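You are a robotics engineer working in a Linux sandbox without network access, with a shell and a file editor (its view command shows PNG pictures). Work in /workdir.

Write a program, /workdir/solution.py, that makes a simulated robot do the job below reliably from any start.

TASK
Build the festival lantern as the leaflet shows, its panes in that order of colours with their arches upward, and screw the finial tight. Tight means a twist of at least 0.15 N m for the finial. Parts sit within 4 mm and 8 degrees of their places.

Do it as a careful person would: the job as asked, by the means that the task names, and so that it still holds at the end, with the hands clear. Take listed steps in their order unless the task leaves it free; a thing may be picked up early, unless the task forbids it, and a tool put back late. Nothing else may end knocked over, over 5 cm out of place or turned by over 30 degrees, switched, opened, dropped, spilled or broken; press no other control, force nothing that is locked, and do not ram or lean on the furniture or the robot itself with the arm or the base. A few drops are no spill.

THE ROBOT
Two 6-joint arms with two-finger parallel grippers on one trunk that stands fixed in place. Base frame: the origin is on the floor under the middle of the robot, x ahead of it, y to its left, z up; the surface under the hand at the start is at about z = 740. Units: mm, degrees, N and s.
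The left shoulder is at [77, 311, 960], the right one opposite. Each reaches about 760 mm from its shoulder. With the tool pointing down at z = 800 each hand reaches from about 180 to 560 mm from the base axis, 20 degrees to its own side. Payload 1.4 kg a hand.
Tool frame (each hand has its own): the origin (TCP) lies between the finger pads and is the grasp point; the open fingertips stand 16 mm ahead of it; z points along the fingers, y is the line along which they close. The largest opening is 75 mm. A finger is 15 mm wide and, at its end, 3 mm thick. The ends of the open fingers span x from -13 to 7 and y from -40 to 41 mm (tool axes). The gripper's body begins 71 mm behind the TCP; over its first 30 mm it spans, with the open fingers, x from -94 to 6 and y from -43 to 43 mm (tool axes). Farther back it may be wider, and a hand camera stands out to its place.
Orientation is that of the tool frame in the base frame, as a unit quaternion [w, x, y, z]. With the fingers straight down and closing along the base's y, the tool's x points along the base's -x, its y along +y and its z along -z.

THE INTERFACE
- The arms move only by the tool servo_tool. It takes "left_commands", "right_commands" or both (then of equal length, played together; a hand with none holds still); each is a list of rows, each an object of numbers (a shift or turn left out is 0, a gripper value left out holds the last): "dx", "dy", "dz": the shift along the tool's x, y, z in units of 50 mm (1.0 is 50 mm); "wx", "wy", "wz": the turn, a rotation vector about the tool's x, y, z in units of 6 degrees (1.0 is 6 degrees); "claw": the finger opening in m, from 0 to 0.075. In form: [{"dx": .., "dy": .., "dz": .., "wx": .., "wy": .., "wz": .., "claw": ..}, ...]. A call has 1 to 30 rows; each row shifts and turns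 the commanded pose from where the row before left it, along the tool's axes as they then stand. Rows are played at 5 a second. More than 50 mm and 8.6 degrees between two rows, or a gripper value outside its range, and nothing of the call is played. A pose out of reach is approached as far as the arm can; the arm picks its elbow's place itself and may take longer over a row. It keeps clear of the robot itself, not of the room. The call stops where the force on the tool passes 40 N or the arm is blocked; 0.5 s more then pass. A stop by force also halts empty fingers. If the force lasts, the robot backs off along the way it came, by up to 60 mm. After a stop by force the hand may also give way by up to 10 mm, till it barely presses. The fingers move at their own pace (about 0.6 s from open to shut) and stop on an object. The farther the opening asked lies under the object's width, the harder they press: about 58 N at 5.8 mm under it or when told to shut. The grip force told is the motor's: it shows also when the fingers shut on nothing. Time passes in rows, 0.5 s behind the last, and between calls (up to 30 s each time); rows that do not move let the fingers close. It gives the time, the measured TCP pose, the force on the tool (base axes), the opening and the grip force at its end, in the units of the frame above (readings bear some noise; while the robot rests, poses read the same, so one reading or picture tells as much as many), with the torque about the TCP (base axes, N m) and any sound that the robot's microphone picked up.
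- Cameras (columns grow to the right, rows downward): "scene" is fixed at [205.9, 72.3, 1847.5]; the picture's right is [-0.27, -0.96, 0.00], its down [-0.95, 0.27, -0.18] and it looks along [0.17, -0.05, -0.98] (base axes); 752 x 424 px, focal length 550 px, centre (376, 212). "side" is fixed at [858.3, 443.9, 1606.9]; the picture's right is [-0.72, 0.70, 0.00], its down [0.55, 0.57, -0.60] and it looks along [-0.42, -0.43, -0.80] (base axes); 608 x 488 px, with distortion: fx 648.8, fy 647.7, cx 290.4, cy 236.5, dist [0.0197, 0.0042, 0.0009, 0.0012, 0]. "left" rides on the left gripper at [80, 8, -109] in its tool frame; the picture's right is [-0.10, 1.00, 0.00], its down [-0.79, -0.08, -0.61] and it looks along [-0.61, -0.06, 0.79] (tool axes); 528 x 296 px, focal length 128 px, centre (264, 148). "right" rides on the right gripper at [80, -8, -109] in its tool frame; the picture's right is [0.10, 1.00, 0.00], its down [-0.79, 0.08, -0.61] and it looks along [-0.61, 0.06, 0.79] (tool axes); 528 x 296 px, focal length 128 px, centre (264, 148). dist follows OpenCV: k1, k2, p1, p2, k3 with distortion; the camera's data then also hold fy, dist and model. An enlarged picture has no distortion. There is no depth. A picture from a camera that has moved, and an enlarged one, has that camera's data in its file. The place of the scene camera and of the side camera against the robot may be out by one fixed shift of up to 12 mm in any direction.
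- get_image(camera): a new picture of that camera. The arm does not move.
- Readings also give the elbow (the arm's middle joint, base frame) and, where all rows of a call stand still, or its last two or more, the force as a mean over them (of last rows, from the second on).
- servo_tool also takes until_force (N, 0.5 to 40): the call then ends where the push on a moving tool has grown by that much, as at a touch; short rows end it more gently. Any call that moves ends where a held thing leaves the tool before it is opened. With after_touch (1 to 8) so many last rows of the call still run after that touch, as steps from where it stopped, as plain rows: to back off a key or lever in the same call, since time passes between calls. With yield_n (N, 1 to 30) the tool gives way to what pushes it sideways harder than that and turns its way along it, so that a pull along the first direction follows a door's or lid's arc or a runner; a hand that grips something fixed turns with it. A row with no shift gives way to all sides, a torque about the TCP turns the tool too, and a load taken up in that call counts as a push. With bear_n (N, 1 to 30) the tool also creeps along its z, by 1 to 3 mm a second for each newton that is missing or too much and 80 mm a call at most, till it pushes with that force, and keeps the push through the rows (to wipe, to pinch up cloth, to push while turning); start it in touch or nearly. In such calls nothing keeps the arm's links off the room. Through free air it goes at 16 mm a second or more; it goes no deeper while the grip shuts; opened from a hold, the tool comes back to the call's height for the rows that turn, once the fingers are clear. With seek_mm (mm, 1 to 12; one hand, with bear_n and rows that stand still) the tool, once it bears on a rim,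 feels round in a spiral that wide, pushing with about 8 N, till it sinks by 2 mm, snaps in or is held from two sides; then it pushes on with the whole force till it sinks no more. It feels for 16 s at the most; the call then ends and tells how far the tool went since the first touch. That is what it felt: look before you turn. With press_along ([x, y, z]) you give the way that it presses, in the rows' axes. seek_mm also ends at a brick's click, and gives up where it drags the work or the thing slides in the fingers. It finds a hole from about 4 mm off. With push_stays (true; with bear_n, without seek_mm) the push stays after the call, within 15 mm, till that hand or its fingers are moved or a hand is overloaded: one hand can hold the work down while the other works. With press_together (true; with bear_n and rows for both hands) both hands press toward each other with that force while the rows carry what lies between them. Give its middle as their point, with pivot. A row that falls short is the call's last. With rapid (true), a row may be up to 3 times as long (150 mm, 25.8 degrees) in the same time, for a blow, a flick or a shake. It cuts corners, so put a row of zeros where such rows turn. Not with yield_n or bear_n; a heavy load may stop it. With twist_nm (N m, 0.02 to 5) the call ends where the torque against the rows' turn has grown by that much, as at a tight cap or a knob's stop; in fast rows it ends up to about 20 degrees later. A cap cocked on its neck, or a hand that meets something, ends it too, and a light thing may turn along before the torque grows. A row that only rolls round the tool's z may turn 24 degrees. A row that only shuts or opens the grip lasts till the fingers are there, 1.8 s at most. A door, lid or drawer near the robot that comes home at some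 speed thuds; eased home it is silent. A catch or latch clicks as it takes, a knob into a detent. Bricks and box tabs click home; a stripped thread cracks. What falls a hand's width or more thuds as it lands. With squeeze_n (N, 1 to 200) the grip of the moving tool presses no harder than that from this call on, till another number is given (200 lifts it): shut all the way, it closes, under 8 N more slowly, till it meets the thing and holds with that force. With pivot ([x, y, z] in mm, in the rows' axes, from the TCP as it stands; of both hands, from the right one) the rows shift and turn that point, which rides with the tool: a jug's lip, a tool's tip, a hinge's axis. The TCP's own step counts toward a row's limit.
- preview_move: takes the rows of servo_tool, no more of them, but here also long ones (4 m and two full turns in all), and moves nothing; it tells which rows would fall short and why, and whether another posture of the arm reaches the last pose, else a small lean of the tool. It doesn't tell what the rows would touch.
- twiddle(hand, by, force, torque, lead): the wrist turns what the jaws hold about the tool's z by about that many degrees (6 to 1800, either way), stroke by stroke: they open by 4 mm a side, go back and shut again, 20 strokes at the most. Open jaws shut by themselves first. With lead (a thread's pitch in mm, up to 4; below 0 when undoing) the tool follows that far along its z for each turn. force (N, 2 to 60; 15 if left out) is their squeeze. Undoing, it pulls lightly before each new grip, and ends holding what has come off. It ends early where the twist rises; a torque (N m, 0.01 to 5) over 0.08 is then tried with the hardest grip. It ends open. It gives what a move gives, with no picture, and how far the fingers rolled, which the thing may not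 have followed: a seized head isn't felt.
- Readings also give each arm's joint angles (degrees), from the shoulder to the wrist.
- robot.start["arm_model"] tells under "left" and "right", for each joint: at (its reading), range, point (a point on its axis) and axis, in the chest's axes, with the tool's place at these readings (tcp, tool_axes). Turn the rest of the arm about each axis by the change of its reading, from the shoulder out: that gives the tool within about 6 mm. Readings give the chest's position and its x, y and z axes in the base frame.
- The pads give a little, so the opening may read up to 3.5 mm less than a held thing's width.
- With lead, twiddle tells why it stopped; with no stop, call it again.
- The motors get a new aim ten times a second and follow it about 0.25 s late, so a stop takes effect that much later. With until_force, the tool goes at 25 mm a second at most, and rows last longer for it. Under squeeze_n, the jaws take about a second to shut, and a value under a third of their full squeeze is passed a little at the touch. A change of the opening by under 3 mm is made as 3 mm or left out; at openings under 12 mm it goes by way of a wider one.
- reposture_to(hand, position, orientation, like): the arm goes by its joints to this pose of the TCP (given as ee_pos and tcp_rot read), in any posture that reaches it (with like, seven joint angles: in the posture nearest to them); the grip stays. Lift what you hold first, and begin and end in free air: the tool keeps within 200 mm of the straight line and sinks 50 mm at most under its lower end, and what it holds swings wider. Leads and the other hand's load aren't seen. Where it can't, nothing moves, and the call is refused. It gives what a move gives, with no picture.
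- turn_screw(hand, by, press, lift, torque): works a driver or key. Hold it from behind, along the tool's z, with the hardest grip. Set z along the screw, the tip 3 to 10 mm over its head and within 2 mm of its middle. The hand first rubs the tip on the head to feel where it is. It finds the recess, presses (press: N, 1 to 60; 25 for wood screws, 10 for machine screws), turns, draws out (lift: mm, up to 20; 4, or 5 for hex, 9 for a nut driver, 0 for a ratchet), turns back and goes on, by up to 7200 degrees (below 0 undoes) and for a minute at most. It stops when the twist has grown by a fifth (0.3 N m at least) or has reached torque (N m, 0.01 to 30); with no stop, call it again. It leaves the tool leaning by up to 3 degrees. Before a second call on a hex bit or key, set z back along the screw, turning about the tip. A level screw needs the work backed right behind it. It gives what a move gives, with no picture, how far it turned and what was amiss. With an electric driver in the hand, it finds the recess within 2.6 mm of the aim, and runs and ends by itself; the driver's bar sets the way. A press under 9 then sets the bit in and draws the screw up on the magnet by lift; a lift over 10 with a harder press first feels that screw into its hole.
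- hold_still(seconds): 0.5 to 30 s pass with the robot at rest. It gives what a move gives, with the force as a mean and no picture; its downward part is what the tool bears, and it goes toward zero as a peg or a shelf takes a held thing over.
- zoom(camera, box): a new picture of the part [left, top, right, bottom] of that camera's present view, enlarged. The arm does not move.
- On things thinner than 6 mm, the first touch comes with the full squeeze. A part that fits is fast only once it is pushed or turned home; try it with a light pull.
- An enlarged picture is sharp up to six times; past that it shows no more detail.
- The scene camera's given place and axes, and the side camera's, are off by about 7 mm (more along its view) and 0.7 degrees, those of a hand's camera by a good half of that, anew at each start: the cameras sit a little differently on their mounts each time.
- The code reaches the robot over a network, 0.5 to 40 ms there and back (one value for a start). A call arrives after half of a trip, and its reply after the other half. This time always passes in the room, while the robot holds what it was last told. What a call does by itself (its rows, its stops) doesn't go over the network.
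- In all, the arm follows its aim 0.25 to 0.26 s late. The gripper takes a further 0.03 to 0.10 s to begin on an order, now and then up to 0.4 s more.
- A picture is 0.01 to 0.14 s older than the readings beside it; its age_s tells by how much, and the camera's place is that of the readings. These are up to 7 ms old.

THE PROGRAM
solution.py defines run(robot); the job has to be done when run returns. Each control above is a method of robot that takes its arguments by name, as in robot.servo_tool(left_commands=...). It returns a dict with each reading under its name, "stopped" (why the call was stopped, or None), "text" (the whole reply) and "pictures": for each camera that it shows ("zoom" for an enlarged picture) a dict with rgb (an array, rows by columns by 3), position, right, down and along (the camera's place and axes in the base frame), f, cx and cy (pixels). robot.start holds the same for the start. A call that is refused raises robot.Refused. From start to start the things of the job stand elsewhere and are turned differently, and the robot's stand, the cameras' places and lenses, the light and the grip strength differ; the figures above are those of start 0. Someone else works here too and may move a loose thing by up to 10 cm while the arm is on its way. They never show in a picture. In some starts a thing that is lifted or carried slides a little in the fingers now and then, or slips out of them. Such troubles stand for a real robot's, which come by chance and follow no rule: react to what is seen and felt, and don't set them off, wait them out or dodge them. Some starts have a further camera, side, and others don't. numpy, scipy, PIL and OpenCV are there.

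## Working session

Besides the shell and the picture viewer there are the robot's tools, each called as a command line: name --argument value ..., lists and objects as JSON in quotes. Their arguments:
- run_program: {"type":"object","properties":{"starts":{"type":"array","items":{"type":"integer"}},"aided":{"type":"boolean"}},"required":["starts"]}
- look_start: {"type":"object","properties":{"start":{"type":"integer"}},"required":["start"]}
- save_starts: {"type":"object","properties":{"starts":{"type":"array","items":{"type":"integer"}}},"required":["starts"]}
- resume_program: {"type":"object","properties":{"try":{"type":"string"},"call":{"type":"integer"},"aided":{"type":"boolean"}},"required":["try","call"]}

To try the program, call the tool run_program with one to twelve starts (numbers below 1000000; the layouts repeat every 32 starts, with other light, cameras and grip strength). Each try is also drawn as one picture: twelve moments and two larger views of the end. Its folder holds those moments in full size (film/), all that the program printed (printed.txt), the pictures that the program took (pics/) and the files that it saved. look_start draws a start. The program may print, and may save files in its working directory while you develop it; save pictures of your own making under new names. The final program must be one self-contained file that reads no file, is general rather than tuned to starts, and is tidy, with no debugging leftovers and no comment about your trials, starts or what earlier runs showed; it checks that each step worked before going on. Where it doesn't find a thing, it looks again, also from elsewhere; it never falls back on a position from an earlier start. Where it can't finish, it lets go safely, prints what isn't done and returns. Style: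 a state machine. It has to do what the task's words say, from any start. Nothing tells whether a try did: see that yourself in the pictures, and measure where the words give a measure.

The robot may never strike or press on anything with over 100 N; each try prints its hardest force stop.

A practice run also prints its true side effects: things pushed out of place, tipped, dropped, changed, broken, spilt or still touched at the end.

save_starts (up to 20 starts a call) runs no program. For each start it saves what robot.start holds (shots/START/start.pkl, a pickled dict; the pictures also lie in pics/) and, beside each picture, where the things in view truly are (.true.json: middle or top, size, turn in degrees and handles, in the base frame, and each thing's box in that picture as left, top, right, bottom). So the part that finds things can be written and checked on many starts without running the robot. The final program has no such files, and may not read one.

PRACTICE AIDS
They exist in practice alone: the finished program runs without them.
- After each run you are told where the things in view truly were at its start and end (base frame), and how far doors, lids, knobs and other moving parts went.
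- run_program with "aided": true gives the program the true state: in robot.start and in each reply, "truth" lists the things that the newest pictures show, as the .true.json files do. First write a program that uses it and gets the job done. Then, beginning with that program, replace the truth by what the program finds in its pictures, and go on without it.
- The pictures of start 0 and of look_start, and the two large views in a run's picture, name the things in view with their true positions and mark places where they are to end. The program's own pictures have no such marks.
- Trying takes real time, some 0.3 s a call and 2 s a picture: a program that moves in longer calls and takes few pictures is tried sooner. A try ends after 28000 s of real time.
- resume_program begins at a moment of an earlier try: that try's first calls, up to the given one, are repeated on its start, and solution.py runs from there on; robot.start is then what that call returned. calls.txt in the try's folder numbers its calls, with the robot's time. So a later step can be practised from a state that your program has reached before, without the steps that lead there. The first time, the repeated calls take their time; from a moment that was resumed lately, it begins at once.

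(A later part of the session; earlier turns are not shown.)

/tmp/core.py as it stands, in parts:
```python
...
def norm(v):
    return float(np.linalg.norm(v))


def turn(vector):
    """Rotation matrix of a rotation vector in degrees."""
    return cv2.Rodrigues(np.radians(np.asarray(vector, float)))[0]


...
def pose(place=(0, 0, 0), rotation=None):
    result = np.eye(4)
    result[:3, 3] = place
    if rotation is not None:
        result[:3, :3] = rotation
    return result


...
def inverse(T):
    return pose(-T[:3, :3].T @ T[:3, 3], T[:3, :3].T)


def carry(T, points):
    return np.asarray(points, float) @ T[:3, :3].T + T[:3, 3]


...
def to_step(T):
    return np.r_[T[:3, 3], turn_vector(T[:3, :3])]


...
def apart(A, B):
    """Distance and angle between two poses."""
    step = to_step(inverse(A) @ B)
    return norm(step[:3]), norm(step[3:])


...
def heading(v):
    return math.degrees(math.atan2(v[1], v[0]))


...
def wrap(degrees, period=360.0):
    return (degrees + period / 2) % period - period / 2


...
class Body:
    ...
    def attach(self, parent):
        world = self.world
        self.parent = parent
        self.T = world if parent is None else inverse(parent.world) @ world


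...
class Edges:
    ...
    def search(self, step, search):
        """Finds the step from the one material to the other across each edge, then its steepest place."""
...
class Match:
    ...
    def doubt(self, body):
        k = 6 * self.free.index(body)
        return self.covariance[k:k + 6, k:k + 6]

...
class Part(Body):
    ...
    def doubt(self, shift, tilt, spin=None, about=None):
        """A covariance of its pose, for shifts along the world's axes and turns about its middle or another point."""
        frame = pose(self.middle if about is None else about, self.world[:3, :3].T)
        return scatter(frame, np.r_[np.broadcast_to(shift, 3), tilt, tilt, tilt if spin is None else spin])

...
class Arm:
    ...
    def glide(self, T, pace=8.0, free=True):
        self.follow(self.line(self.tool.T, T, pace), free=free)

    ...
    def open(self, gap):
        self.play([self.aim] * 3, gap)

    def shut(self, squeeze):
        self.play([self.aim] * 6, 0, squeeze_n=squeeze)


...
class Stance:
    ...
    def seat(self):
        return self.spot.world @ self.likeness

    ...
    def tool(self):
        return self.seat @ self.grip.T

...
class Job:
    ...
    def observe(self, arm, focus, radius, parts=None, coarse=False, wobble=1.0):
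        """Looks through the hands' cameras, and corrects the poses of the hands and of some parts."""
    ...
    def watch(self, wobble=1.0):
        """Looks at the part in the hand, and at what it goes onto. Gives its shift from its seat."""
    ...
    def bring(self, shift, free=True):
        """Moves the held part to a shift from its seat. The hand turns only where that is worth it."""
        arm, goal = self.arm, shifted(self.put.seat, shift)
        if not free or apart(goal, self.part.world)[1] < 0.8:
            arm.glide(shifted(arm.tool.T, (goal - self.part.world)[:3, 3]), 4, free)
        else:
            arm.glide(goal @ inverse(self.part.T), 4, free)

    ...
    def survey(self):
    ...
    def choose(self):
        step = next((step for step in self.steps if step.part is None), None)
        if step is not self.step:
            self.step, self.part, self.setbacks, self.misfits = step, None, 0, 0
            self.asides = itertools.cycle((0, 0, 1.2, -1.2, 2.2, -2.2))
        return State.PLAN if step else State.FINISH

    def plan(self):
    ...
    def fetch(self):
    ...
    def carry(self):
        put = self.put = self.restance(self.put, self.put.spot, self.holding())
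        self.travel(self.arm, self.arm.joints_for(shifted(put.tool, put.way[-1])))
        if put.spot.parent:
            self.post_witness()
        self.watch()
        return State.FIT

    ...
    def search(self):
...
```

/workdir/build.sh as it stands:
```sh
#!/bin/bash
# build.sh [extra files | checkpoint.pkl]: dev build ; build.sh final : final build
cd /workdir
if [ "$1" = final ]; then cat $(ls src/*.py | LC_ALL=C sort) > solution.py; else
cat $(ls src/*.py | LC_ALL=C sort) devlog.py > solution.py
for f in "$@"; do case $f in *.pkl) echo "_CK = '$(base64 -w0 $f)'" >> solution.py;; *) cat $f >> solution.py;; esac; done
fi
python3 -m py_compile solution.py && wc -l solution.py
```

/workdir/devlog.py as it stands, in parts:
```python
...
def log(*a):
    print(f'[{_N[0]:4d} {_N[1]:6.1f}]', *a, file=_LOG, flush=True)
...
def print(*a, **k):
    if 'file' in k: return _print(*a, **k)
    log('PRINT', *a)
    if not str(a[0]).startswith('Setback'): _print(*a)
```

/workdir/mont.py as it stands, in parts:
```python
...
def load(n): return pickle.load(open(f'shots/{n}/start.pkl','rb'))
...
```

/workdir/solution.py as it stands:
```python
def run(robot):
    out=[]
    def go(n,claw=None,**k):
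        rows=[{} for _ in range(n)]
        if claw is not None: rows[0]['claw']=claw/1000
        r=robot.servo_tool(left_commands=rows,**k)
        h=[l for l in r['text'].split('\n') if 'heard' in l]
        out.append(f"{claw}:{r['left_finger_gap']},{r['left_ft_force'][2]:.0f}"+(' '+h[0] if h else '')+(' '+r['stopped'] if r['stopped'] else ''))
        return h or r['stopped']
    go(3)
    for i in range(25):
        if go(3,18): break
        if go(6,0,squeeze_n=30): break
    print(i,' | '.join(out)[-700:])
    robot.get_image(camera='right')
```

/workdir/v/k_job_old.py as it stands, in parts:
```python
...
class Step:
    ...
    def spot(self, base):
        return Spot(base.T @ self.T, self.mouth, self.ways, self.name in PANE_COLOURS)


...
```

View /workdir/runs/020_start1/o143.jpg

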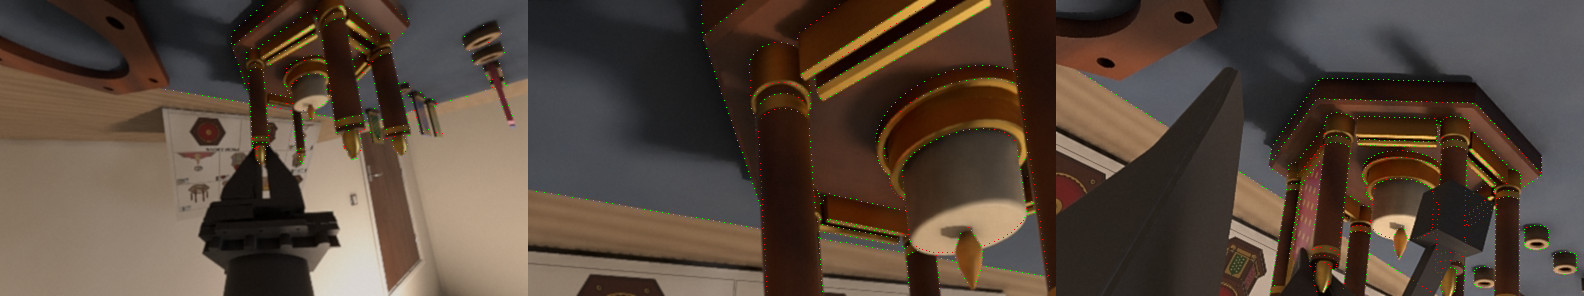

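View /workdir/runs/020_start1/o144.jpg

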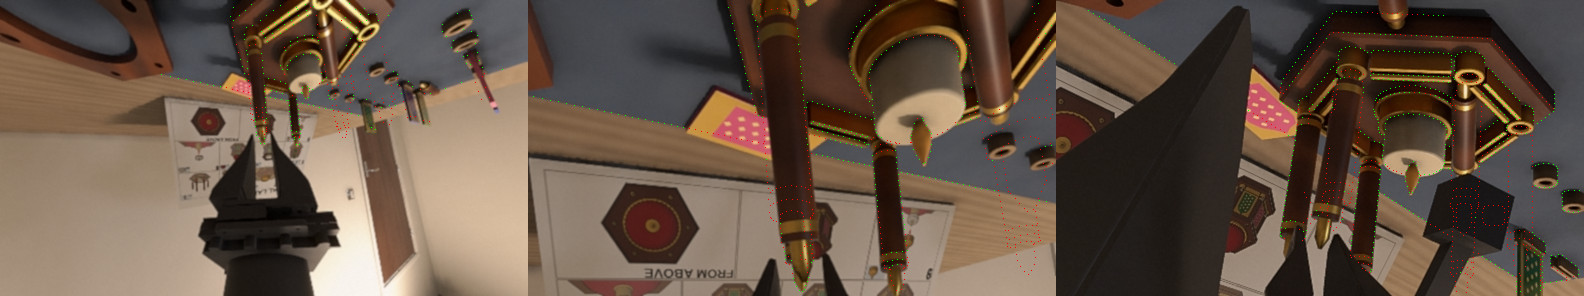

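```bash
cd /workdir; python3 - <<'E' 2>&1 | cut -c1-230 | head -60
import pickle,numpy as np
O=pickle.load(open('runs/019_start1/obs.pkl','rb'))
t=O[-1]['truth']; t=t['things'] if isinstance(t,dict) else t
print(t[0])
for o in O[60::7]:
    t=o['truth']; t=t['things'] if isinstance(t,dict) else t
    s=[(round(np.degrees(np.arctan2(x['centre'][1]-20,x['centre'][0]-465))),x) for x in t if ('pillar' in x['name'] or 'candle' in x['name']) and np.hypot(x['centre'][0]-465,x['centre'][1]-20)<90]
    print(o['call'],' '.join(f"{x['name'][-3:]}{a}:{x.get('turn',x.get('turned'))},{x['tilt']}" for a,x in sorted(s,key=lambda p:(p[1]['name'],p[0]))))
E
ls runs/021_start1 runs/021_start1/film | head -30; tail -8 runs/021_start1/calls.txt
```

```text
{'name': 'lantern pillar', 'centre': [523.0, -13.0, 818.0], 'size': [15.0, 15.0, 106.0], 'yaw': -120.0, 'tilt': 0, 'foot_top_z': [765.0, 871.0]}
200 dle135:None,0 der180:None,0 lar-89:None,1 lar-30:None,0
224 dle135:None,0 der180:None,0 lar-90:None,0 lar-30:None,0
245 dle135:None,0 der0:None,0 lar-90:None,0 lar-30:None,0 lar29:None,1
267 dle135:None,0 der0:None,0 lar-90:None,0 lar-30:None,0 lar30:None,0
294 dle135:None,0 der0:None,0 lar-150:None,1 lar-90:None,0 lar-30:None,0 lar30:None,0
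315 dle90:None,0 der0:None,0 lar-150:None,0 lar-90:None,0 lar-30:None,0 lar30:None,0
339 dle90:None,0 der0:None,0 lar-150:None,0 lar-90:None,0 lar-30:None,0 lar30:None,0
364 dle90:None,0 der0:None,0 lar-150:None,0 lar-90:None,0 lar-30:None,0 lar30:None,0 lar90:None,1
385 dle90:None,0 der0:None,0 lar-150:None,0 lar-90:None,0 lar-30:None,0 lar30:None,0 lar90:None,0
409 dle90:None,0 der0:None,0 lar-150:None,0 lar-90:None,0 lar-30:None,0 lar30:None,0 lar90:None,0 lar149:None,1
429 dle90:None,0 der0:None,0 lar-150:None,0 lar-90:None,0 lar-30:None,0 lar30:None,0 lar90:None,0 lar150:None,0
457 dle90:None,0 der0:None,0 lar-150:None,0 lar-90:None,0 lar-30:None,0 lar30:None,0 lar90:None,0 lar150:None,0
484 dle90:None,0 der0:None,0 lar-150:None,0 lar-90:None,0 lar-30:None,1 lar30:None,0 lar90:None,0 lar150:None,0
511 dle90:None,0 der0:None,0 lar-150:None,0 lar-90:None,0 lar-30:None,0 lar30:None,0 lar90:None,0 lar150:None,0
535 dle90:None,0 der0:None,0 lar-150:None,0 lar-90:None,0 lar-30:None,0 lar30:None,0 lar90:None,0 lar150:None,0
562 dle90:None,0 der0:None,0 lar-150:None,0 lar-90:None,0 lar-30:None,0 lar30:None,0 lar90:None,0 lar150:None,0
runs/021_start1:
calls.txt
film
film.png
pics
printed.txt
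solution.py

runs/021_start1/film:
00_351s.png
01_351s.png
02_375s.png
03_375s.png
04_375s.png
05_375s.png
06_397s.png
07_397s.png
08_397s.png
09_397s.png
10_406s.png
11_406s.png
475 399.1 s get_image
476 399.2 s zoom
477 399.2 s zoom
478 400.3 s servo_tool
479 401.6 s servo_tool
480 403.9 s servo_tool
481 405.7 s servo_tool
482 405.7 s get_image
```

```bash
cd /workdir; python3 - <<'E' 2>&1 | cut -c1-230 | head -60
import pickle,numpy as np
O=pickle.load(open('runs/019_start1/obs.pkl','rb'))
for o in O[60::5]+pickle.load(open('runs/020_start1/obs.pkl','rb'))[:16:2]:
    t=o['truth']; t=t['things'] if isinstance(t,dict) else t
    s=[(round(np.degrees(np.arctan2(x['centre'][1]-20,x['centre'][0]-465))/30)*30,x) for x in t if ('pillar' in x['name'] or 'candle' in x['name']) and np.hypot(x['centre'][0]-465,x['centre'][1]-20)<90]
    print(o['call'],' '.join(f"{x['name'][-3:]}{a if 'pil' in x['name'] else ''}:{x['yaw']:.0f},{x['tilt']}" for a,x in sorted(s,key=lambda p:(p[1]['name'],p[0]))))
E
```

```text
200 dle:-162,0 der:141,0 lar-90:-126,1 lar-30:-120,0
216 dle:-162,0 der:141,0 lar-90:-126,0 lar-30:-120,0
234 dle:-162,0 der:141,0 lar-90:-126,0 lar-30:-120,0 lar30:-118,1
248 dle:-162,0 der:141,0 lar-90:-126,0 lar-30:-120,0 lar30:-118,1
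264 dle:-162,0 der:141,0 lar-90:-126,0 lar-30:-120,0 lar30:-118,0
282 dle:-162,0 der:141,0 lar-150:-120,1 lar-90:-126,0 lar-30:-120,0 lar30:-118,0
300 dle:-162,0 der:141,0 lar-150:-120,0 lar-90:-126,0 lar-30:-120,0 lar30:-118,0
315 dle:-162,0 der:141,0 lar-150:-120,0 lar-90:-126,0 lar-30:-120,0 lar30:-118,0
331 dle:-162,0 der:141,0 lar-150:-120,0 lar-90:-126,0 lar-30:-120,0 lar30:-118,0
349 dle:-162,0 der:141,0 lar-150:-120,0 lar-90:-126,0 lar-30:-120,0 lar30:-118,0 lar90:-119,1
367 dle:-162,0 der:141,0 lar-150:-120,0 lar-90:-126,0 lar-30:-120,0 lar30:-118,0 lar90:-119,1
382 dle:-162,0 der:141,0 lar-150:-120,0 lar-90:-126,0 lar-30:-120,0 lar30:-118,0 lar90:-119,0
400 dle:-162,0 der:141,0 lar-150:-120,0 lar-90:-126,0 lar-30:-120,0 lar30:-118,0 lar90:-119,0 lar150:-120,2
414 dle:-162,0 der:141,0 lar-150:-120,0 lar-90:-126,0 lar-30:-120,0 lar30:-118,0 lar90:-119,0 lar150:-120,1
429 dle:-162,0 der:141,0 lar-150:-120,0 lar-90:-126,0 lar-30:-120,0 lar30:-118,0 lar90:-119,0 lar150:-120,0
448 dle:-162,0 der:141,0 lar-150:-120,0 lar-90:-126,0 lar-30:-120,0 lar30:-118,0 lar90:-119,0 lar150:-120,0
469 dle:-162,0 der:141,0 lar-150:-120,0 lar-90:-126,0 lar-30:-120,0 lar30:-118,0 lar90:-119,0 lar150:-120,0
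487 dle:-162,0 der:141,0 lar-150:-120,0 lar-90:-126,0 lar-30:-120,1 lar30:-118,0 lar90:-119,0 lar150:-120,0
508 dle:-162,0 der:141,0 lar-150:-120,0 lar-90:-126,0 lar-30:-120,0 lar30:-118,0 lar90:-119,0 lar150:-120,0
526 dle:-162,0 der:141,0 lar-150:-120,0 lar-90:-122,0 lar-30:-120,0 lar30:-118,0 lar90:-119,0 lar150:-120,0
544 dle:-162,0 der:141,0 lar-150:-120,0 lar-90:-122,0 lar-30:-120,0 lar30:-118,0 lar90:-119,0 lar150:-120,0
562 dle:-162,0 der:141,0 lar-150:-120,0 lar-90:-122,0 lar-30:-120,0 lar30:-118,0 lar90:-119,0 lar150:-120,0
577 dle:-162,0 der:141,0 lar-150:-120,0 lar-90:-122,0 lar-30:-120,0 lar30:-118,0 lar90:-119,0 lar150:-120,0
426 dle:-162,0 der:141,0 lar-150:-120,0 lar-90:-126,0 lar-30:-120,0 lar30:-118,0 lar90:-119,0 lar150:-120,0
432 dle:-162,0 der:141,0 lar-150:-120,0 lar-90:-126,0 lar-30:-120,0 lar30:-118,0 lar90:-119,0 lar150:-120,0
442 dle:-162,0 der:141,0 lar-150:-120,0 lar-90:-126,0 lar-30:-120,0 lar30:-118,0 lar90:-119,0 lar150:-120,0
447 dle:-162,0 der:141,0 lar-150:-120,0 lar-90:-126,0 lar-30:-120,0 lar30:-118,0 lar90:-119,0 lar150:-120,0
457 dle:-162,0 der:141,0 lar-150:-120,0 lar-90:-126,0 lar-30:-120,0 lar30:-118,0 lar90:-119,0 lar150:-120,0
465 dle:-162,0 der:141,0 lar-150:-120,0 lar-90:-126,0 lar-30:-120,0 lar30:-118,0 lar90:-119,0 lar150:-120,0
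473 dle:-162,0 der:141,0 lar-150:-120,0 lar-90:-126,0 lar-30:-120,0 lar30:-118,0 lar90:-119,0 lar150:-120,0
482 dle:-153,0 der:142,0 lar-90:-67,13 lar-30:-82,0 lar30:-141,10 lar150:-34,99
```

```bash
cd /workdir; cat > lab.py <<'E'
import numpy as np
from scipy.spatial.transform import Rotation
class Lab:
    def __init__(s,robot,side='left'): s.r=robot; s.out=[]; s.side=side; s.last=robot.start
    def go(s,n,claw=None,move=None,tag='',**k):
        rows=[{} for _ in range(n)]
        if claw is not None: rows[0]['claw']=claw/1000
        if move is not None:
            R=Rotation.from_quat(np.roll(s.last[s.side+'_tcp_rot'],-1)).as_matrix(); d=R.T@np.array(move,float)/50
            rows[0].update(dx=d[0],dy=d[1],dz=d[2])
        r=s.last=s.r.servo_tool(**{s.side+'_commands':rows},**k)
        h=[l for l in r['text'].split('\n') if 'heard' in l]
        f=r[s.side+'_ft_force']
        s.out.append(f"{tag}{r[s.side+'_finger_gap']}({f[0]:.0f},{f[1]:.0f},{f[2]:.0f})z{r[s.side+'_ee_pos'][2]%100:.1f}"+(' '+h[0] if h else '')+(' '+r['stopped'][:85] if r['stopped'] else ''))
        return bool(h or r['stopped'])
    def show(s,*a,n=300): print(*a,' | '.join(s.out)[-n:])
E
cat lab.py - > solution.py <<'E'
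def run(robot):
    L=Lab(robot)
    for i in range(40):
        if L.go(3,18): break
        if L.go(6,0,squeeze_n=30): break
    L.show(i)
E
```

```text
(no output)
```

resume_program --try "020_start1" --call 433

```text
start 1: the program ran to its end; ended at 510 s after 80 calls; force stops 0; side effects: lantern pane3 is still touched; picture: runs/022_start1/film.png
truly, at the start (base frame, mm): lantern pillar middle [365.0, 165.0, 802.0], turned -90.0 degrees; lantern pane middle [365.0, 292.0, 792.0], turned -90.0 degrees; lantern pillar middle [440.0, 165.0, 802.0], turned -90.0 degrees; lantern pane middle [440.0, 372.0, 792.0], turned -90.0 degrees; lantern pillar middle [515.0, 165.0, 802.0], turned -90.0 degrees; lantern pane middle [440.0, 292.0, 792.0], turned -90.0 degrees; lantern pillar middle [365.0, 220.0, 802.0], turned -90.0 degrees; lantern pane middle [515.0, 372.0, 792.0], turned -90.0 degrees; lantern pillar middle [440.0, 220.0, 802.0], turned -90.0 degrees; lantern pane middle [515.0, 292.0, 792.0], turned -90.0 degrees; lantern pillar middle [515.0, 220.0, 802.0], turned -90.0 degrees; lantern pane middle [365.0, 372.0, 792.0], turned -90.0 degrees; candle holder middle [267.0, -12.0, 757.0], turned 91.0 degrees; battery candle middle [245.0, -304.0, 770.0], turned -90.0 degrees; roof ring middle [519.0, -204.0, 755.0], turned 5.0 degrees; lantern dome middle [474.0, -363.0, 794.0], turned -86.0 degrees
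truly, at the end (base frame, mm): lantern pillar middle [523.0, -13.0, 818.0], turned -120.0 degrees; lantern pane middle [365.0, 292.0, 792.0], turned -90.0 degrees; lantern pillar middle [523.0, 53.0, 818.0], turned -118.0 degrees; lantern pane middle [440.0, 372.0, 792.0], turned -90.0 degrees; lantern pillar middle [465.0, 86.0, 818.0], turned -119.0 degrees; lantern pane middle [440.0, 292.0, 792.0], turned -90.0 degrees; lantern pillar middle [465.0, -46.0, 818.0], turned -126.0 degrees; lantern pane middle [514.0, 367.0, 792.0], turned -90.0 degrees; lantern pillar middle [408.0, -13.0, 818.0], turned -120.0 degrees; lantern pane middle [515.0, 292.0, 792.0], turned -90.0 degrees; lantern pillar middle [408.0, 53.0, 818.0], turned -120.0 degrees; lantern pane middle [365.0, 372.0, 792.0], turned -90.0 degrees; candle holder middle [465.0, 20.0, 773.0], turned 141.0 degrees; battery candle middle [465.0, 21.0, 799.0], turned -162.0 degrees; roof ring middle [519.0, -204.0, 755.0], turned 5.0 degrees; lantern dome middle [474.0, -363.0, 794.0], turned -86.0 degrees
39 )z36.9 | 3.2(-1,0,0)z36.7 | 18.4(-1,0,-0)z37.3 | 3.2(2,1,2)z36.8 | 18.4(1,-0,-1)z36.0 | 3.2(2,-1,1)z37.2 | 18.4(0,0,-0)z36.8 | 3.2(0,0,-0)z36.9 | 18.4(-2,0,-1)z37.4 | 3.2(0,-0,-0)z36.5 | 18.4(1,-0,0)z35.8 | 3.2(1,-0,1)z37.0 | 18.4(1,-1,-1)z36.6 | 3.2(0,-0,0)z37.2 | 18.4(1,0,1)z36.7 | 3.2(1,0,1)z37.2
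```

```bash
cd /workdir; cat lab.py - > solution.py <<'E'
def run(robot):
    L=Lab(robot)
    for i in range(20):
        if L.go(3,None,(0,0,5),'up'): break
        if L.go(4,18,None,'open'): break
        if L.go(3,None,(0,0,-5),'down'): break
        if L.go(6,0,None,'shut',squeeze_n=30): break
    L.show(i)
E
```

```text
(no output)
```

resume_program --try "020_start1" --call 477

```text
start 1: the program ran to its end; ended at 402 s after 2 calls; force stops 0; side effects: lantern pillar2 on the floor; picture: runs/023_start1/film.png
truly, at the start (base frame, mm): lantern pillar middle [365.0, 165.0, 802.0], turned -90.0 degrees; lantern pane middle [365.0, 292.0, 792.0], turned -90.0 degrees; lantern pillar middle [440.0, 165.0, 802.0], turned -90.0 degrees; lantern pane middle [440.0, 372.0, 792.0], turned -90.0 degrees; lantern pillar middle [515.0, 165.0, 802.0], turned -90.0 degrees; lantern pane middle [440.0, 292.0, 792.0], turned -90.0 degrees; lantern pillar middle [365.0, 220.0, 802.0], turned -90.0 degrees; lantern pane middle [515.0, 372.0, 792.0], turned -90.0 degrees; lantern pillar middle [440.0, 220.0, 802.0], turned -90.0 degrees; lantern pane middle [515.0, 292.0, 792.0], turned -90.0 degrees; lantern pillar middle [515.0, 220.0, 802.0], turned -90.0 degrees; lantern pane middle [365.0, 372.0, 792.0], turned -90.0 degrees; candle holder middle [267.0, -12.0, 757.0], turned 91.0 degrees; battery candle middle [245.0, -304.0, 770.0], turned -90.0 degrees; roof ring middle [519.0, -204.0, 755.0], turned 5.0 degrees; lantern dome middle [474.0, -363.0, 794.0], turned -86.0 degrees
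truly, at the end (base frame, mm): lantern pillar middle [518.0, -18.0, 818.0], turned -70.0 degrees; lantern pane middle [365.0, 292.0, 792.0], turned -90.0 degrees; lantern pillar middle [503.0, 130.0, 757.0], turned -163.0 degrees; lantern pane middle [440.0, 372.0, 792.0], turned -90.0 degrees; lantern pillar middle [251.0, 264.0, 754.0], turned -62.0 degrees; lantern pane middle [440.0, 292.0, 792.0], turned -90.0 degrees; lantern pillar middle [459.0, -48.0, 818.0], turned -132.0 degrees; lantern pane middle [489.0, -33.0, 808.0], turned -152.0 degrees; lantern pillar middle [402.0, -14.0, 819.0], turned -60.0 degrees; lantern pane middle [515.0, 292.0, 792.0], turned -90.0 degrees; lantern pillar middle [558.0, 160.0, 757.0], turned -174.0 degrees; lantern pane middle [365.0, 372.0, 792.0], turned -90.0 degrees; candle holder middle [462.0, 18.0, 773.0], turned 140.0 degrees; battery candle middle [463.0, 18.0, 799.0], turned -163.0 degrees; roof ring middle [519.0, -204.0, 755.0], turned 5.0 degrees; lantern dome middle [474.0, -363.0, 794.0], turned -86.0 degrees
0 up3.2(1,-1,0)z56.7 | open18.4(0,-1,0)z56.5 heard: thud, thud
```

```bash
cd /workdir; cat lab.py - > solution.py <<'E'
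def run(robot):
    L=Lab(robot)
    for i in range(15):
        if L.go(5,0,None,'sq8',squeeze_n=8): break
        if L.go(5,0,None,'sq1',squeeze_n=1): break
        if L.go(4,18,None,'open'): break
        if L.go(6,0,None,'shut',squeeze_n=30): break
    L.show(i)
E
```

```text
(no output)
```

resume_program --try "020_start1" --call 477

```text
start 1: the program ran to its end; ended at 513 s after 60 calls; force stops 0; side effects: lantern pane3 is still touched; picture: runs/024_start1/film.png
truly, at the start (base frame, mm): lantern pillar middle [365.0, 165.0, 802.0], turned -90.0 degrees; lantern pane middle [365.0, 292.0, 792.0], turned -90.0 degrees; lantern pillar middle [440.0, 165.0, 802.0], turned -90.0 degrees; lantern pane middle [440.0, 372.0, 792.0], turned -90.0 degrees; lantern pillar middle [515.0, 165.0, 802.0], turned -90.0 degrees; lantern pane middle [440.0, 292.0, 792.0], turned -90.0 degrees; lantern pillar middle [365.0, 220.0, 802.0], turned -90.0 degrees; lantern pane middle [515.0, 372.0, 792.0], turned -90.0 degrees; lantern pillar middle [440.0, 220.0, 802.0], turned -90.0 degrees; lantern pane middle [515.0, 292.0, 792.0], turned -90.0 degrees; lantern pillar middle [515.0, 220.0, 802.0], turned -90.0 degrees; lantern pane middle [365.0, 372.0, 792.0], turned -90.0 degrees; candle holder middle [267.0, -12.0, 757.0], turned 91.0 degrees; battery candle middle [245.0, -304.0, 770.0], turned -90.0 degrees; roof ring middle [519.0, -204.0, 755.0], turned 5.0 degrees; lantern dome middle [474.0, -363.0, 794.0], turned -86.0 degrees
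truly, at the end (base frame, mm): lantern pillar middle [517.0, -18.0, 818.0], turned -95.0 degrees; lantern pane middle [365.0, 292.0, 792.0], turned -90.0 degrees; lantern pillar middle [599.0, 63.0, 754.0], turned -69.0 degrees; lantern pane middle [440.0, 372.0, 792.0], turned -90.0 degrees; lantern pillar middle [382.0, 103.0, 756.0], turned 108.0 degrees; lantern pane middle [440.0, 292.0, 792.0], turned -90.0 degrees; lantern pillar middle [458.0, -58.0, 821.0], turned -109.0 degrees; lantern pane middle [488.0, -35.0, 808.0], turned -150.0 degrees; lantern pillar middle [431.0, 24.0, 777.0], turned 154.0 degrees; lantern pane middle [515.0, 292.0, 792.0], turned -90.0 degrees; lantern pillar middle [418.0, 136.0, 756.0], turned 116.0 degrees; lantern pane middle [365.0, 372.0, 792.0], turned -90.0 degrees; candle holder middle [460.0, 15.0, 773.0], turned 139.0 degrees; battery candle middle [461.0, 15.0, 799.0], turned -158.0 degrees; roof ring middle [519.0, -204.0, 755.0], turned 5.0 degrees; lantern dome middle [474.0, -363.0, 794.0], turned -86.0 degrees
14  shut3.2(0,1,1)z51.8 | sq83.6(-1,1,0)z51.8 | sq13.6(2,-1,0)z52.5 | open17.6(1,-1,-0)z51.8 | shut3.2(3,-2,1)z52.5 | sq83.6(-0,-1,1)z52.3 | sq13.6(-0,-1,-0)z52.6 | open17.6(0,-0,1)z52.1 | shut3.2(-1,0,0)z52.0 | sq83.6(0,-0,0)z52.0 | sq13.6(-0,-1,-0)z51.8 | open17.6(0,-0,-0)z52.3 | shut3.2(1,-2,1)z52.1
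```

```bash
cd /workdir; cat > x3.py <<'E'
def experiment(job):
    import random
    rnd = random.Random(int(job.robot.start['left_ee_pos'][0] * 10))
    job.survey()
    angle = rnd.choice([180, 240, 120, 60])
    step = [s for s in job.steps if s.name in PANE_COLOURS and abs(wrap(heading(s.spot.T[:3, 3]) - angle)) < 5][0]
    job.steps = [step]
    job.choose(); job.plan(); job.fetch(); job.carry(); job.fit()
    arm, part, put, base = job.arm, job.part, job.put, job.room.base
    hold = inverse(part.T); width = put.grip.width
    normal = put.seat[:3, 0]
    def jump(B):
        s = to_step(inverse(B) @ base.T); return f'{norm(s[:2]):.2f} {s[5]:.2f}'
    variants = ['base', 'hard', 'lean', 'high', 'slow']
    for cycle in range(45):
        v = variants[cycle % len(variants)]
        try:
            if v == 'hard': job.bring(-7 * UP, False)
            if v == 'high': job.bring(2.5 * UP, False)
            if v == 'lean':
                P = pose(put.seat[:3, 3]); arm.glide(P @ pose((0, 0, -1), turn(3.5 * np.cross(UP, normal) * rnd.choice([1, -1]))) @ inverse(P) @ arm.tool.T, 4, False)
            if v == 'slow': arm.shut(8); arm.shut(1)
            job.watch(2); B = base.T.copy(); rel = to_step(inverse(put.seat) @ part.world); F = arm.force
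            arm.load = None; part.attach(None); part.T = put.seat
            arm.open(put.opening); st = arm.stopped
            for _ in range(2): job.observe(arm, part.centre, part.radius + 20, {part: part.doubt((1, 1, 1), 1.5)}, wobble=3)
            log('LAB', angle, v, 'release jump', jump(B), 'rel', rel, 'F', F, 'after', to_step(inverse(put.seat) @ part.world), st); B = base.T.copy()
            if apart(put.seat, part.world)[0] > 5: break
            for _ in range(2):
                arm.glide(put.seat @ hold); job.observe(arm, part.centre, part.radius + 20, wobble=2)
            arm.shut(30); part.T = put.seat; part.attach(arm.tool); part.T = inverse(hold); arm.load = part
            job.watch(2); log('LAB', angle, v, 'regrip jump', jump(B), arm.stopped); B = base.T.copy()
            job.bring(5 * UP, False); job.watch(2); job.bring(5 * UP); job.watch(2); job.bring(-1.8 * UP, False); job.watch(2)
            log('LAB', angle, v, 'reseat jump', jump(B), arm.stopped)
        except Setback as e:
            log('LAB', angle, v, 'SETBACK', e); break
E
./build.sh x3.py
```

```text
2036 solution.py
```

run_program --starts '[0,1,2,4,5,9]'

```text
start 0: the program ran to its end; ended at 757 s after 1702 calls; force stops 0; side effects: lantern pane5 is still touched; picture: runs/025_start0/film.png
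truly, at the start (base frame, mm): lantern pillar middle [365.0, 115.0, 802.0], turned -90.0 degrees; lantern pane middle [365.0, 242.0, 792.0], turned -90.0 degrees; lantern pillar middle [440.0, 115.0, 802.0], turned -90.0 degrees; lantern pane middle [440.0, 322.0, 792.0], turned -90.0 degrees; lantern pillar middle [515.0, 115.0, 802.0], turned -90.0 degrees; lantern pane middle [440.0, 242.0, 792.0], turned -90.0 degrees; lantern pillar middle [365.0, 170.0, 802.0], turned -90.0 degrees; lantern pane middle [515.0, 322.0, 792.0], turned -90.0 degrees; lantern pillar middle [440.0, 170.0, 802.0], turned -90.0 degrees; lantern pane middle [515.0, 242.0, 792.0], turned -90.0 degrees; lantern pillar middle [515.0, 170.0, 802.0], turned -90.0 degrees; lantern pane middle [365.0, 322.0, 792.0], turned -90.0 degrees; candle holder middle [579.0, 41.0, 757.0], turned 87.0 degrees; battery candle middle [244.0, -191.0, 766.0], turned -164.0 degrees; roof ring middle [480.0, -230.0, 755.0], turned -90.0 degrees; lantern dome middle [413.0, -434.0, 794.0], turned 62.0 degrees
truly, at the end (base frame, mm): lantern pillar middle [365.0, 115.0, 802.0], turned -90.0 degrees; lantern pane middle [365.0, 242.0, 792.0], turned -90.0 degrees; lantern pillar middle [440.0, 115.0, 802.0], turned -90.0 degrees; lantern pane middle [440.0, 322.0, 792.0], turned -90.0 degrees; lantern pillar middle [515.0, 115.0, 802.0], turned -90.0 degrees; lantern pane middle [440.0, 242.0, 792.0], turned -90.0 degrees; lantern pillar middle [365.0, 170.0, 802.0], turned -90.0 degrees; lantern pane middle [515.0, 322.0, 792.0], turned -90.0 degrees; lantern pillar middle [440.0, 170.0, 802.0], turned -90.0 degrees; lantern pane middle [515.0, 242.0, 792.0], turned -90.0 degrees; lantern pillar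 middle [515.0, 170.0, 802.0], turned -90.0 degrees; lantern pane middle [438.0, -81.0, 808.0], turned 151.0 degrees; candle holder middle [579.0, 41.0, 757.0], turned 87.0 degrees; battery candle middle [244.0, -191.0, 766.0], turned -164.0 degrees; roof ring middle [480.0, -230.0, 755.0], turned -90.0 degrees; lantern dome middle [413.0, -434.0, 794.0], turned 62.0 degrees

start 1: the program ran to its end; ended at 844 s after 1675 calls; force stops 0; side effects: lantern pane0 is still touched; picture: runs/025_start1/film.png
truly, at the start (base frame, mm): lantern pillar middle [365.0, 165.0, 802.0], turned -90.0 degrees; lantern pane middle [365.0, 292.0, 792.0], turned -90.0 degrees; lantern pillar middle [440.0, 165.0, 802.0], turned -90.0 degrees; lantern pane middle [440.0, 372.0, 792.0], turned -90.0 degrees; lantern pillar middle [515.0, 165.0, 802.0], turned -90.0 degrees; lantern pane middle [440.0, 292.0, 792.0], turned -90.0 degrees; lantern pillar middle [365.0, 220.0, 802.0], turned -90.0 degrees; lantern pane middle [515.0, 372.0, 792.0], turned -90.0 degrees; lantern pillar middle [440.0, 220.0, 802.0], turned -90.0 degrees; lantern pane middle [515.0, 292.0, 792.0], turned -90.0 degrees; lantern pillar middle [515.0, 220.0, 802.0], turned -90.0 degrees; lantern pane middle [365.0, 372.0, 792.0], turned -90.0 degrees; candle holder middle [267.0, -12.0, 757.0], turned 91.0 degrees; battery candle middle [245.0, -304.0, 770.0], turned -90.0 degrees; roof ring middle [519.0, -204.0, 755.0], turned 5.0 degrees; lantern dome middle [474.0, -363.0, 794.0], turned -86.0 degrees
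truly, at the end (base frame, mm): lantern pillar middle [365.0, 165.0, 802.0], turned -90.0 degrees; lantern pane middle [438.0, 69.0, 808.0], turned 30.0 degrees; lantern pillar middle [440.0, 165.0, 802.0], turned -90.0 degrees; lantern pane middle [440.0, 372.0, 792.0], turned -90.0 degrees; lantern pillar middle [515.0, 165.0, 802.0], turned -90.0 degrees; lantern pane middle [440.0, 292.0, 792.0], turned -90.0 degrees; lantern pillar middle [365.0, 220.0, 802.0], turned -90.0 degrees; lantern pane middle [515.0, 372.0, 792.0], turned -90.0 degrees; lantern pillar middle [440.0, 220.0, 802.0], turned -90.0 degrees; lantern pane middle [515.0, 292.0, 792.0], turned -90.0 degrees; lantern pillar middle [515.0, 220.0, 802.0], turned -90.0 degrees; lantern pane middle [365.0, 372.0, 792.0], turned -90.0 degrees; candle holder middle [267.0, -12.0, 757.0], turned 91.0 degrees; battery candle middle [243.0, -304.0, 770.0], turned -90.0 degrees; roof ring middle [519.0, -204.0, 755.0], turned 5.0 degrees; lantern dome middle [474.0, -363.0, 794.0], turned -86.0 degrees

start 2: the program ran to its end; ended at 792 s after 1724 calls; force stops 0; side effects: lantern pane1 is still touched; picture: runs/025_start2/film.png
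truly, at the start (base frame, mm): lantern pillar middle [365.0, 65.0, 802.0], turned -90.0 degrees; lantern pane middle [365.0, 192.0, 792.0], turned -90.0 degrees; lantern pillar middle [440.0, 65.0, 802.0], turned -90.0 degrees; lantern pane middle [440.0, 272.0, 792.0], turned -90.0 degrees; lantern pillar middle [515.0, 65.0, 802.0], turned -90.0 degrees; lantern pane middle [440.0, 192.0, 792.0], turned -90.0 degrees; lantern pillar middle [365.0, 120.0, 802.0], turned -90.0 degrees; lantern pane middle [515.0, 272.0, 792.0], turned -90.0 degrees; lantern pillar middle [440.0, 120.0, 802.0], turned -90.0 degrees; lantern pane middle [515.0, 192.0, 792.0], turned -90.0 degrees; lantern pillar middle [515.0, 120.0, 802.0], turned -90.0 degrees; lantern pane middle [365.0, 272.0, 792.0], turned -90.0 degrees; candle holder middle [329.0, -5.0, 757.0], turned 96.0 degrees; battery candle middle [245.0, -17.0, 770.0], turned -35.0 degrees; roof ring middle [455.0, -347.0, 755.0], turned -90.0 degrees; lantern dome middle [481.0, -522.0, 790.0], turned 107.0 degrees
truly, at the end (base frame, mm): lantern pillar middle [365.0, 65.0, 802.0], turned -90.0 degrees; lantern pane middle [365.0, 192.0, 792.0], turned -90.0 degrees; lantern pillar middle [440.0, 65.0, 802.0], turned -90.0 degrees; lantern pane middle [409.0, -82.0, 808.0], turned -89.0 degrees; lantern pillar middle [515.0, 65.0, 802.0], turned -90.0 degrees; lantern pane middle [440.0, 192.0, 792.0], turned -90.0 degrees; lantern pillar middle [365.0, 120.0, 802.0], turned -90.0 degrees; lantern pane middle [515.0, 272.0, 792.0], turned -90.0 degrees; lantern pillar middle [440.0, 120.0, 802.0], turned -90.0 degrees; lantern pane middle [515.0, 192.0, 792.0], turned -90.0 degrees; lantern pillar middle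 [515.0, 120.0, 802.0], turned -90.0 degrees; lantern pane middle [365.0, 272.0, 792.0], turned -90.0 degrees; candle holder middle [329.0, -5.0, 757.0], turned 96.0 degrees; battery candle middle [245.0, -17.0, 770.0], turned -35.0 degrees; roof ring middle [455.0, -347.0, 755.0], turned -90.0 degrees; lantern dome middle [481.0, -523.0, 790.0], turned 106.0 degrees

start 4: the program ran to its end; ended at 805 s after 1710 calls; force stops 0; side effects: lantern pane5 is still touched; picture: runs/025_start4/film.png
truly, at the start (base frame, mm): lantern pillar middle [365.0, 115.0, 802.0], turned -90.0 degrees; lantern pane middle [365.0, 242.0, 792.0], turned -90.0 degrees; lantern pillar middle [440.0, 115.0, 802.0], turned -90.0 degrees; lantern pane middle [440.0, 322.0, 792.0], turned -90.0 degrees; lantern pillar middle [515.0, 115.0, 802.0], turned -90.0 degrees; lantern pane middle [440.0, 242.0, 792.0], turned -90.0 degrees; lantern pillar middle [365.0, 170.0, 802.0], turned -90.0 degrees; lantern pane middle [515.0, 322.0, 792.0], turned -90.0 degrees; lantern pillar middle [440.0, 170.0, 802.0], turned -90.0 degrees; lantern pane middle [515.0, 242.0, 792.0], turned -90.0 degrees; lantern pillar middle [515.0, 170.0, 802.0], turned -90.0 degrees; lantern pane middle [365.0, 322.0, 792.0], turned -90.0 degrees; candle holder middle [339.0, 14.0, 757.0], turned 61.0 degrees; battery candle middle [344.0, -77.0, 775.0], turned 105.0 degrees; roof ring middle [520.0, -244.0, 755.0], turned 17.0 degrees; lantern dome middle [431.0, -427.0, 794.0], turned -45.0 degrees
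truly, at the end (base frame, mm): lantern pillar middle [365.0, 115.0, 802.0], turned -90.0 degrees; lantern pane middle [365.0, 242.0, 792.0], turned -90.0 degrees; lantern pillar middle [440.0, 115.0, 802.0], turned -90.0 degrees; lantern pane middle [440.0, 322.0, 792.0], turned -90.0 degrees; lantern pillar middle [515.0, 115.0, 802.0], turned -90.0 degrees; lantern pane middle [440.0, 242.0, 792.0], turned -90.0 degrees; lantern pillar middle [365.0, 170.0, 802.0], turned -90.0 degrees; lantern pane middle [515.0, 322.0, 792.0], turned -90.0 degrees; lantern pillar middle [440.0, 170.0, 802.0], turned -90.0 degrees; lantern pane middle [515.0, 242.0, 792.0], turned -90.0 degrees; lantern pillar middle [515.0, 170.0, 802.0], turned -90.0 degrees; lantern pane middle [496.0, 20.0, 808.0], turned 150.0 degrees; candle holder middle [339.0, 14.0, 757.0], turned 61.0 degrees; battery candle middle [344.0, -77.0, 775.0], turned 105.0 degrees; roof ring middle [520.0, -244.0, 755.0], turned 17.0 degrees; lantern dome middle [431.0, -427.0, 794.0], turned -45.0 degrees

start 5: the program ran to its end; ended at 780 s after 1678 calls; force stops 0; side effects: lantern pane5 is still touched; picture: runs/025_start5/film.png
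truly, at the start (base frame, mm): lantern pillar middle [365.0, 165.0, 802.0], turned -90.0 degrees; lantern pane middle [365.0, 292.0, 792.0], turned -90.0 degrees; lantern pillar middle [440.0, 165.0, 802.0], turned -90.0 degrees; lantern pane middle [440.0, 372.0, 792.0], turned -90.0 degrees; lantern pillar middle [515.0, 165.0, 802.0], turned -90.0 degrees; lantern pane middle [440.0, 292.0, 792.0], turned -90.0 degrees; lantern pillar middle [365.0, 220.0, 802.0], turned -90.0 degrees; lantern pane middle [515.0, 372.0, 792.0], turned -90.0 degrees; lantern pillar middle [440.0, 220.0, 802.0], turned -90.0 degrees; lantern pane middle [515.0, 292.0, 792.0], turned -90.0 degrees; lantern pillar middle [515.0, 220.0, 802.0], turned -90.0 degrees; lantern pane middle [365.0, 372.0, 792.0], turned -90.0 degrees; candle holder middle [267.0, 27.0, 757.0], turned 140.0 degrees; battery candle middle [440.0, -426.0, 766.0], turned -103.0 degrees; roof ring middle [331.0, -213.0, 755.0], turned 163.0 degrees; lantern dome middle [524.0, -290.0, 794.0], turned -109.0 degrees
truly, at the end (base frame, mm): lantern pillar middle [365.0, 165.0, 802.0], turned -90.0 degrees; lantern pane middle [365.0, 292.0, 792.0], turned -90.0 degrees; lantern pillar middle [440.0, 165.0, 802.0], turned -90.0 degrees; lantern pane middle [440.0, 372.0, 792.0], turned -90.0 degrees; lantern pillar middle [515.0, 165.0, 802.0], turned -90.0 degrees; lantern pane middle [440.0, 292.0, 792.0], turned -90.0 degrees; lantern pillar middle [365.0, 220.0, 802.0], turned -90.0 degrees; lantern pane middle [515.0, 372.0, 792.0], turned -90.0 degrees; lantern pillar middle [440.0, 220.0, 802.0], turned -90.0 degrees; lantern pane middle [515.0, 292.0, 792.0], turned -90.0 degrees; lantern pillar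 middle [515.0, 220.0, 802.0], turned -90.0 degrees; lantern pane middle [438.0, -30.0, 808.0], turned 151.0 degrees; candle holder middle [267.0, 27.0, 757.0], turned 140.0 degrees; battery candle middle [440.0, -426.0, 766.0], turned -103.0 degrees; roof ring middle [331.0, -213.0, 755.0], turned 163.0 degrees; lantern dome middle [524.0, -290.0, 794.0], turned -109.0 degrees

start 9: the program ran to its end; ended at 786 s after 1657 calls; force stops 0; side effects: lantern pane5 is still touched; picture: runs/025_start9/film.png
truly, at the start (base frame, mm): lantern pillar middle [315.0, 115.0, 802.0], turned -90.0 degrees; lantern pane middle [315.0, 242.0, 792.0], turned -90.0 degrees; lantern pillar middle [390.0, 115.0, 802.0], turned -90.0 degrees; lantern pane middle [390.0, 322.0, 792.0], turned -90.0 degrees; lantern pillar middle [465.0, 115.0, 802.0], turned -90.0 degrees; lantern pane middle [390.0, 242.0, 792.0], turned -90.0 degrees; lantern pillar middle [315.0, 170.0, 802.0], turned -90.0 degrees; lantern pane middle [465.0, 322.0, 792.0], turned -90.0 degrees; lantern pillar middle [390.0, 170.0, 802.0], turned -90.0 degrees; lantern pane middle [465.0, 242.0, 792.0], turned -90.0 degrees; lantern pillar middle [465.0, 170.0, 802.0], turned -90.0 degrees; lantern pane middle [315.0, 322.0, 792.0], turned -90.0 degrees; candle holder middle [241.0, -38.0, 757.0], turned 87.0 degrees; battery candle middle [200.0, -336.0, 771.0], turned 48.0 degrees; roof ring middle [357.0, -230.0, 755.0], turned 98.0 degrees; lantern dome middle [422.0, -401.0, 794.0], turned 175.0 degrees
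truly, at the end (base frame, mm): lantern pillar middle [315.0, 115.0, 802.0], turned -90.0 degrees; lantern pane middle [315.0, 242.0, 792.0], turned -90.0 degrees; lantern pillar middle [390.0, 115.0, 802.0], turned -90.0 degrees; lantern pane middle [390.0, 322.0, 792.0], turned -90.0 degrees; lantern pillar middle [465.0, 115.0, 802.0], turned -90.0 degrees; lantern pane middle [390.0, 242.0, 792.0], turned -90.0 degrees; lantern pillar middle [315.0, 170.0, 802.0], turned -90.0 degrees; lantern pane middle [465.0, 322.0, 792.0], turned -90.0 degrees; lantern pillar middle [390.0, 170.0, 802.0], turned -90.0 degrees; lantern pane middle [465.0, 242.0, 792.0], turned -90.0 degrees; lantern pillar middle [465.0, 170.0, 802.0], turned -90.0 degrees; lantern pane middle [444.0, 20.0, 808.0], turned 150.0 degrees; candle holder middle [241.0, -38.0, 757.0], turned 87.0 degrees; battery candle middle [198.0, -336.0, 771.0], turned 48.0 degrees; roof ring middle [357.0, -230.0, 755.0], turned 98.0 degrees; lantern dome middle [422.0, -401.0, 794.0], turned 175.0 degrees
```

```bash
cd /workdir; python3 - <<'E' | cut -c1-220 | head -50
import re,glob,numpy as np,collections
S=collections.defaultdict(list)
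for d in sorted(glob.glob('runs/025_*')):
    for l in open(d+'/log.txt'):
        m=re.search(r'LAB (\d+) (\w+) (\w+) jump ([\d.]+) (-?[\d.]+)',l)
        if m:
            S[m[2],m[3]].append(float(m[4]))
            if float(m[4])>.6 or abs(float(m[5]))>.5: print(d[-6:],l.strip())
        elif 'LAB' in l or 'TEXT' in l: print(d[-6:],l.strip())
for k,v in S.items(): print(k,len(v),np.percentile(v,[50,90,100]).round(2))
E
```

```text
start4 [1430  673.2] LAB 60 lean release jump 0.82 -0.10 rel [ 0.68  0.02 -0.2   0.04 -3.57 -0.16] F [-0.6 -1.6  0. ] after [ 0.18 -0.02 -0.04 -0.04 -2.02  0.18] None
('base', 'release') 54 [0.06 0.15 0.24]
('base', 'regrip') 54 [0.05 0.15 0.19]
('base', 'reseat') 54 [0.04 0.07 0.12]
('hard', 'release') 54 [0.06 0.14 0.23]
('hard', 'regrip') 54 [0.05 0.14 0.19]
('hard', 'reseat') 54 [0.04 0.06 0.08]
('lean', 'release') 54 [0.07 0.16 0.82]
('lean', 'regrip') 54 [0.05 0.14 0.27]
('lean', 'reseat') 54 [0.05 0.07 0.08]
('high', 'release') 54 [0.06 0.16 0.21]
('high', 'regrip') 54 [0.05 0.15 0.17]
('high', 'reseat') 54 [0.04 0.07 0.1 ]
('slow', 'release') 54 [0.06 0.14 0.2 ]
('slow', 'regrip') 54 [0.05 0.15 0.2 ]
('slow', 'reseat') 54 [0.04 0.07 0.09]
```

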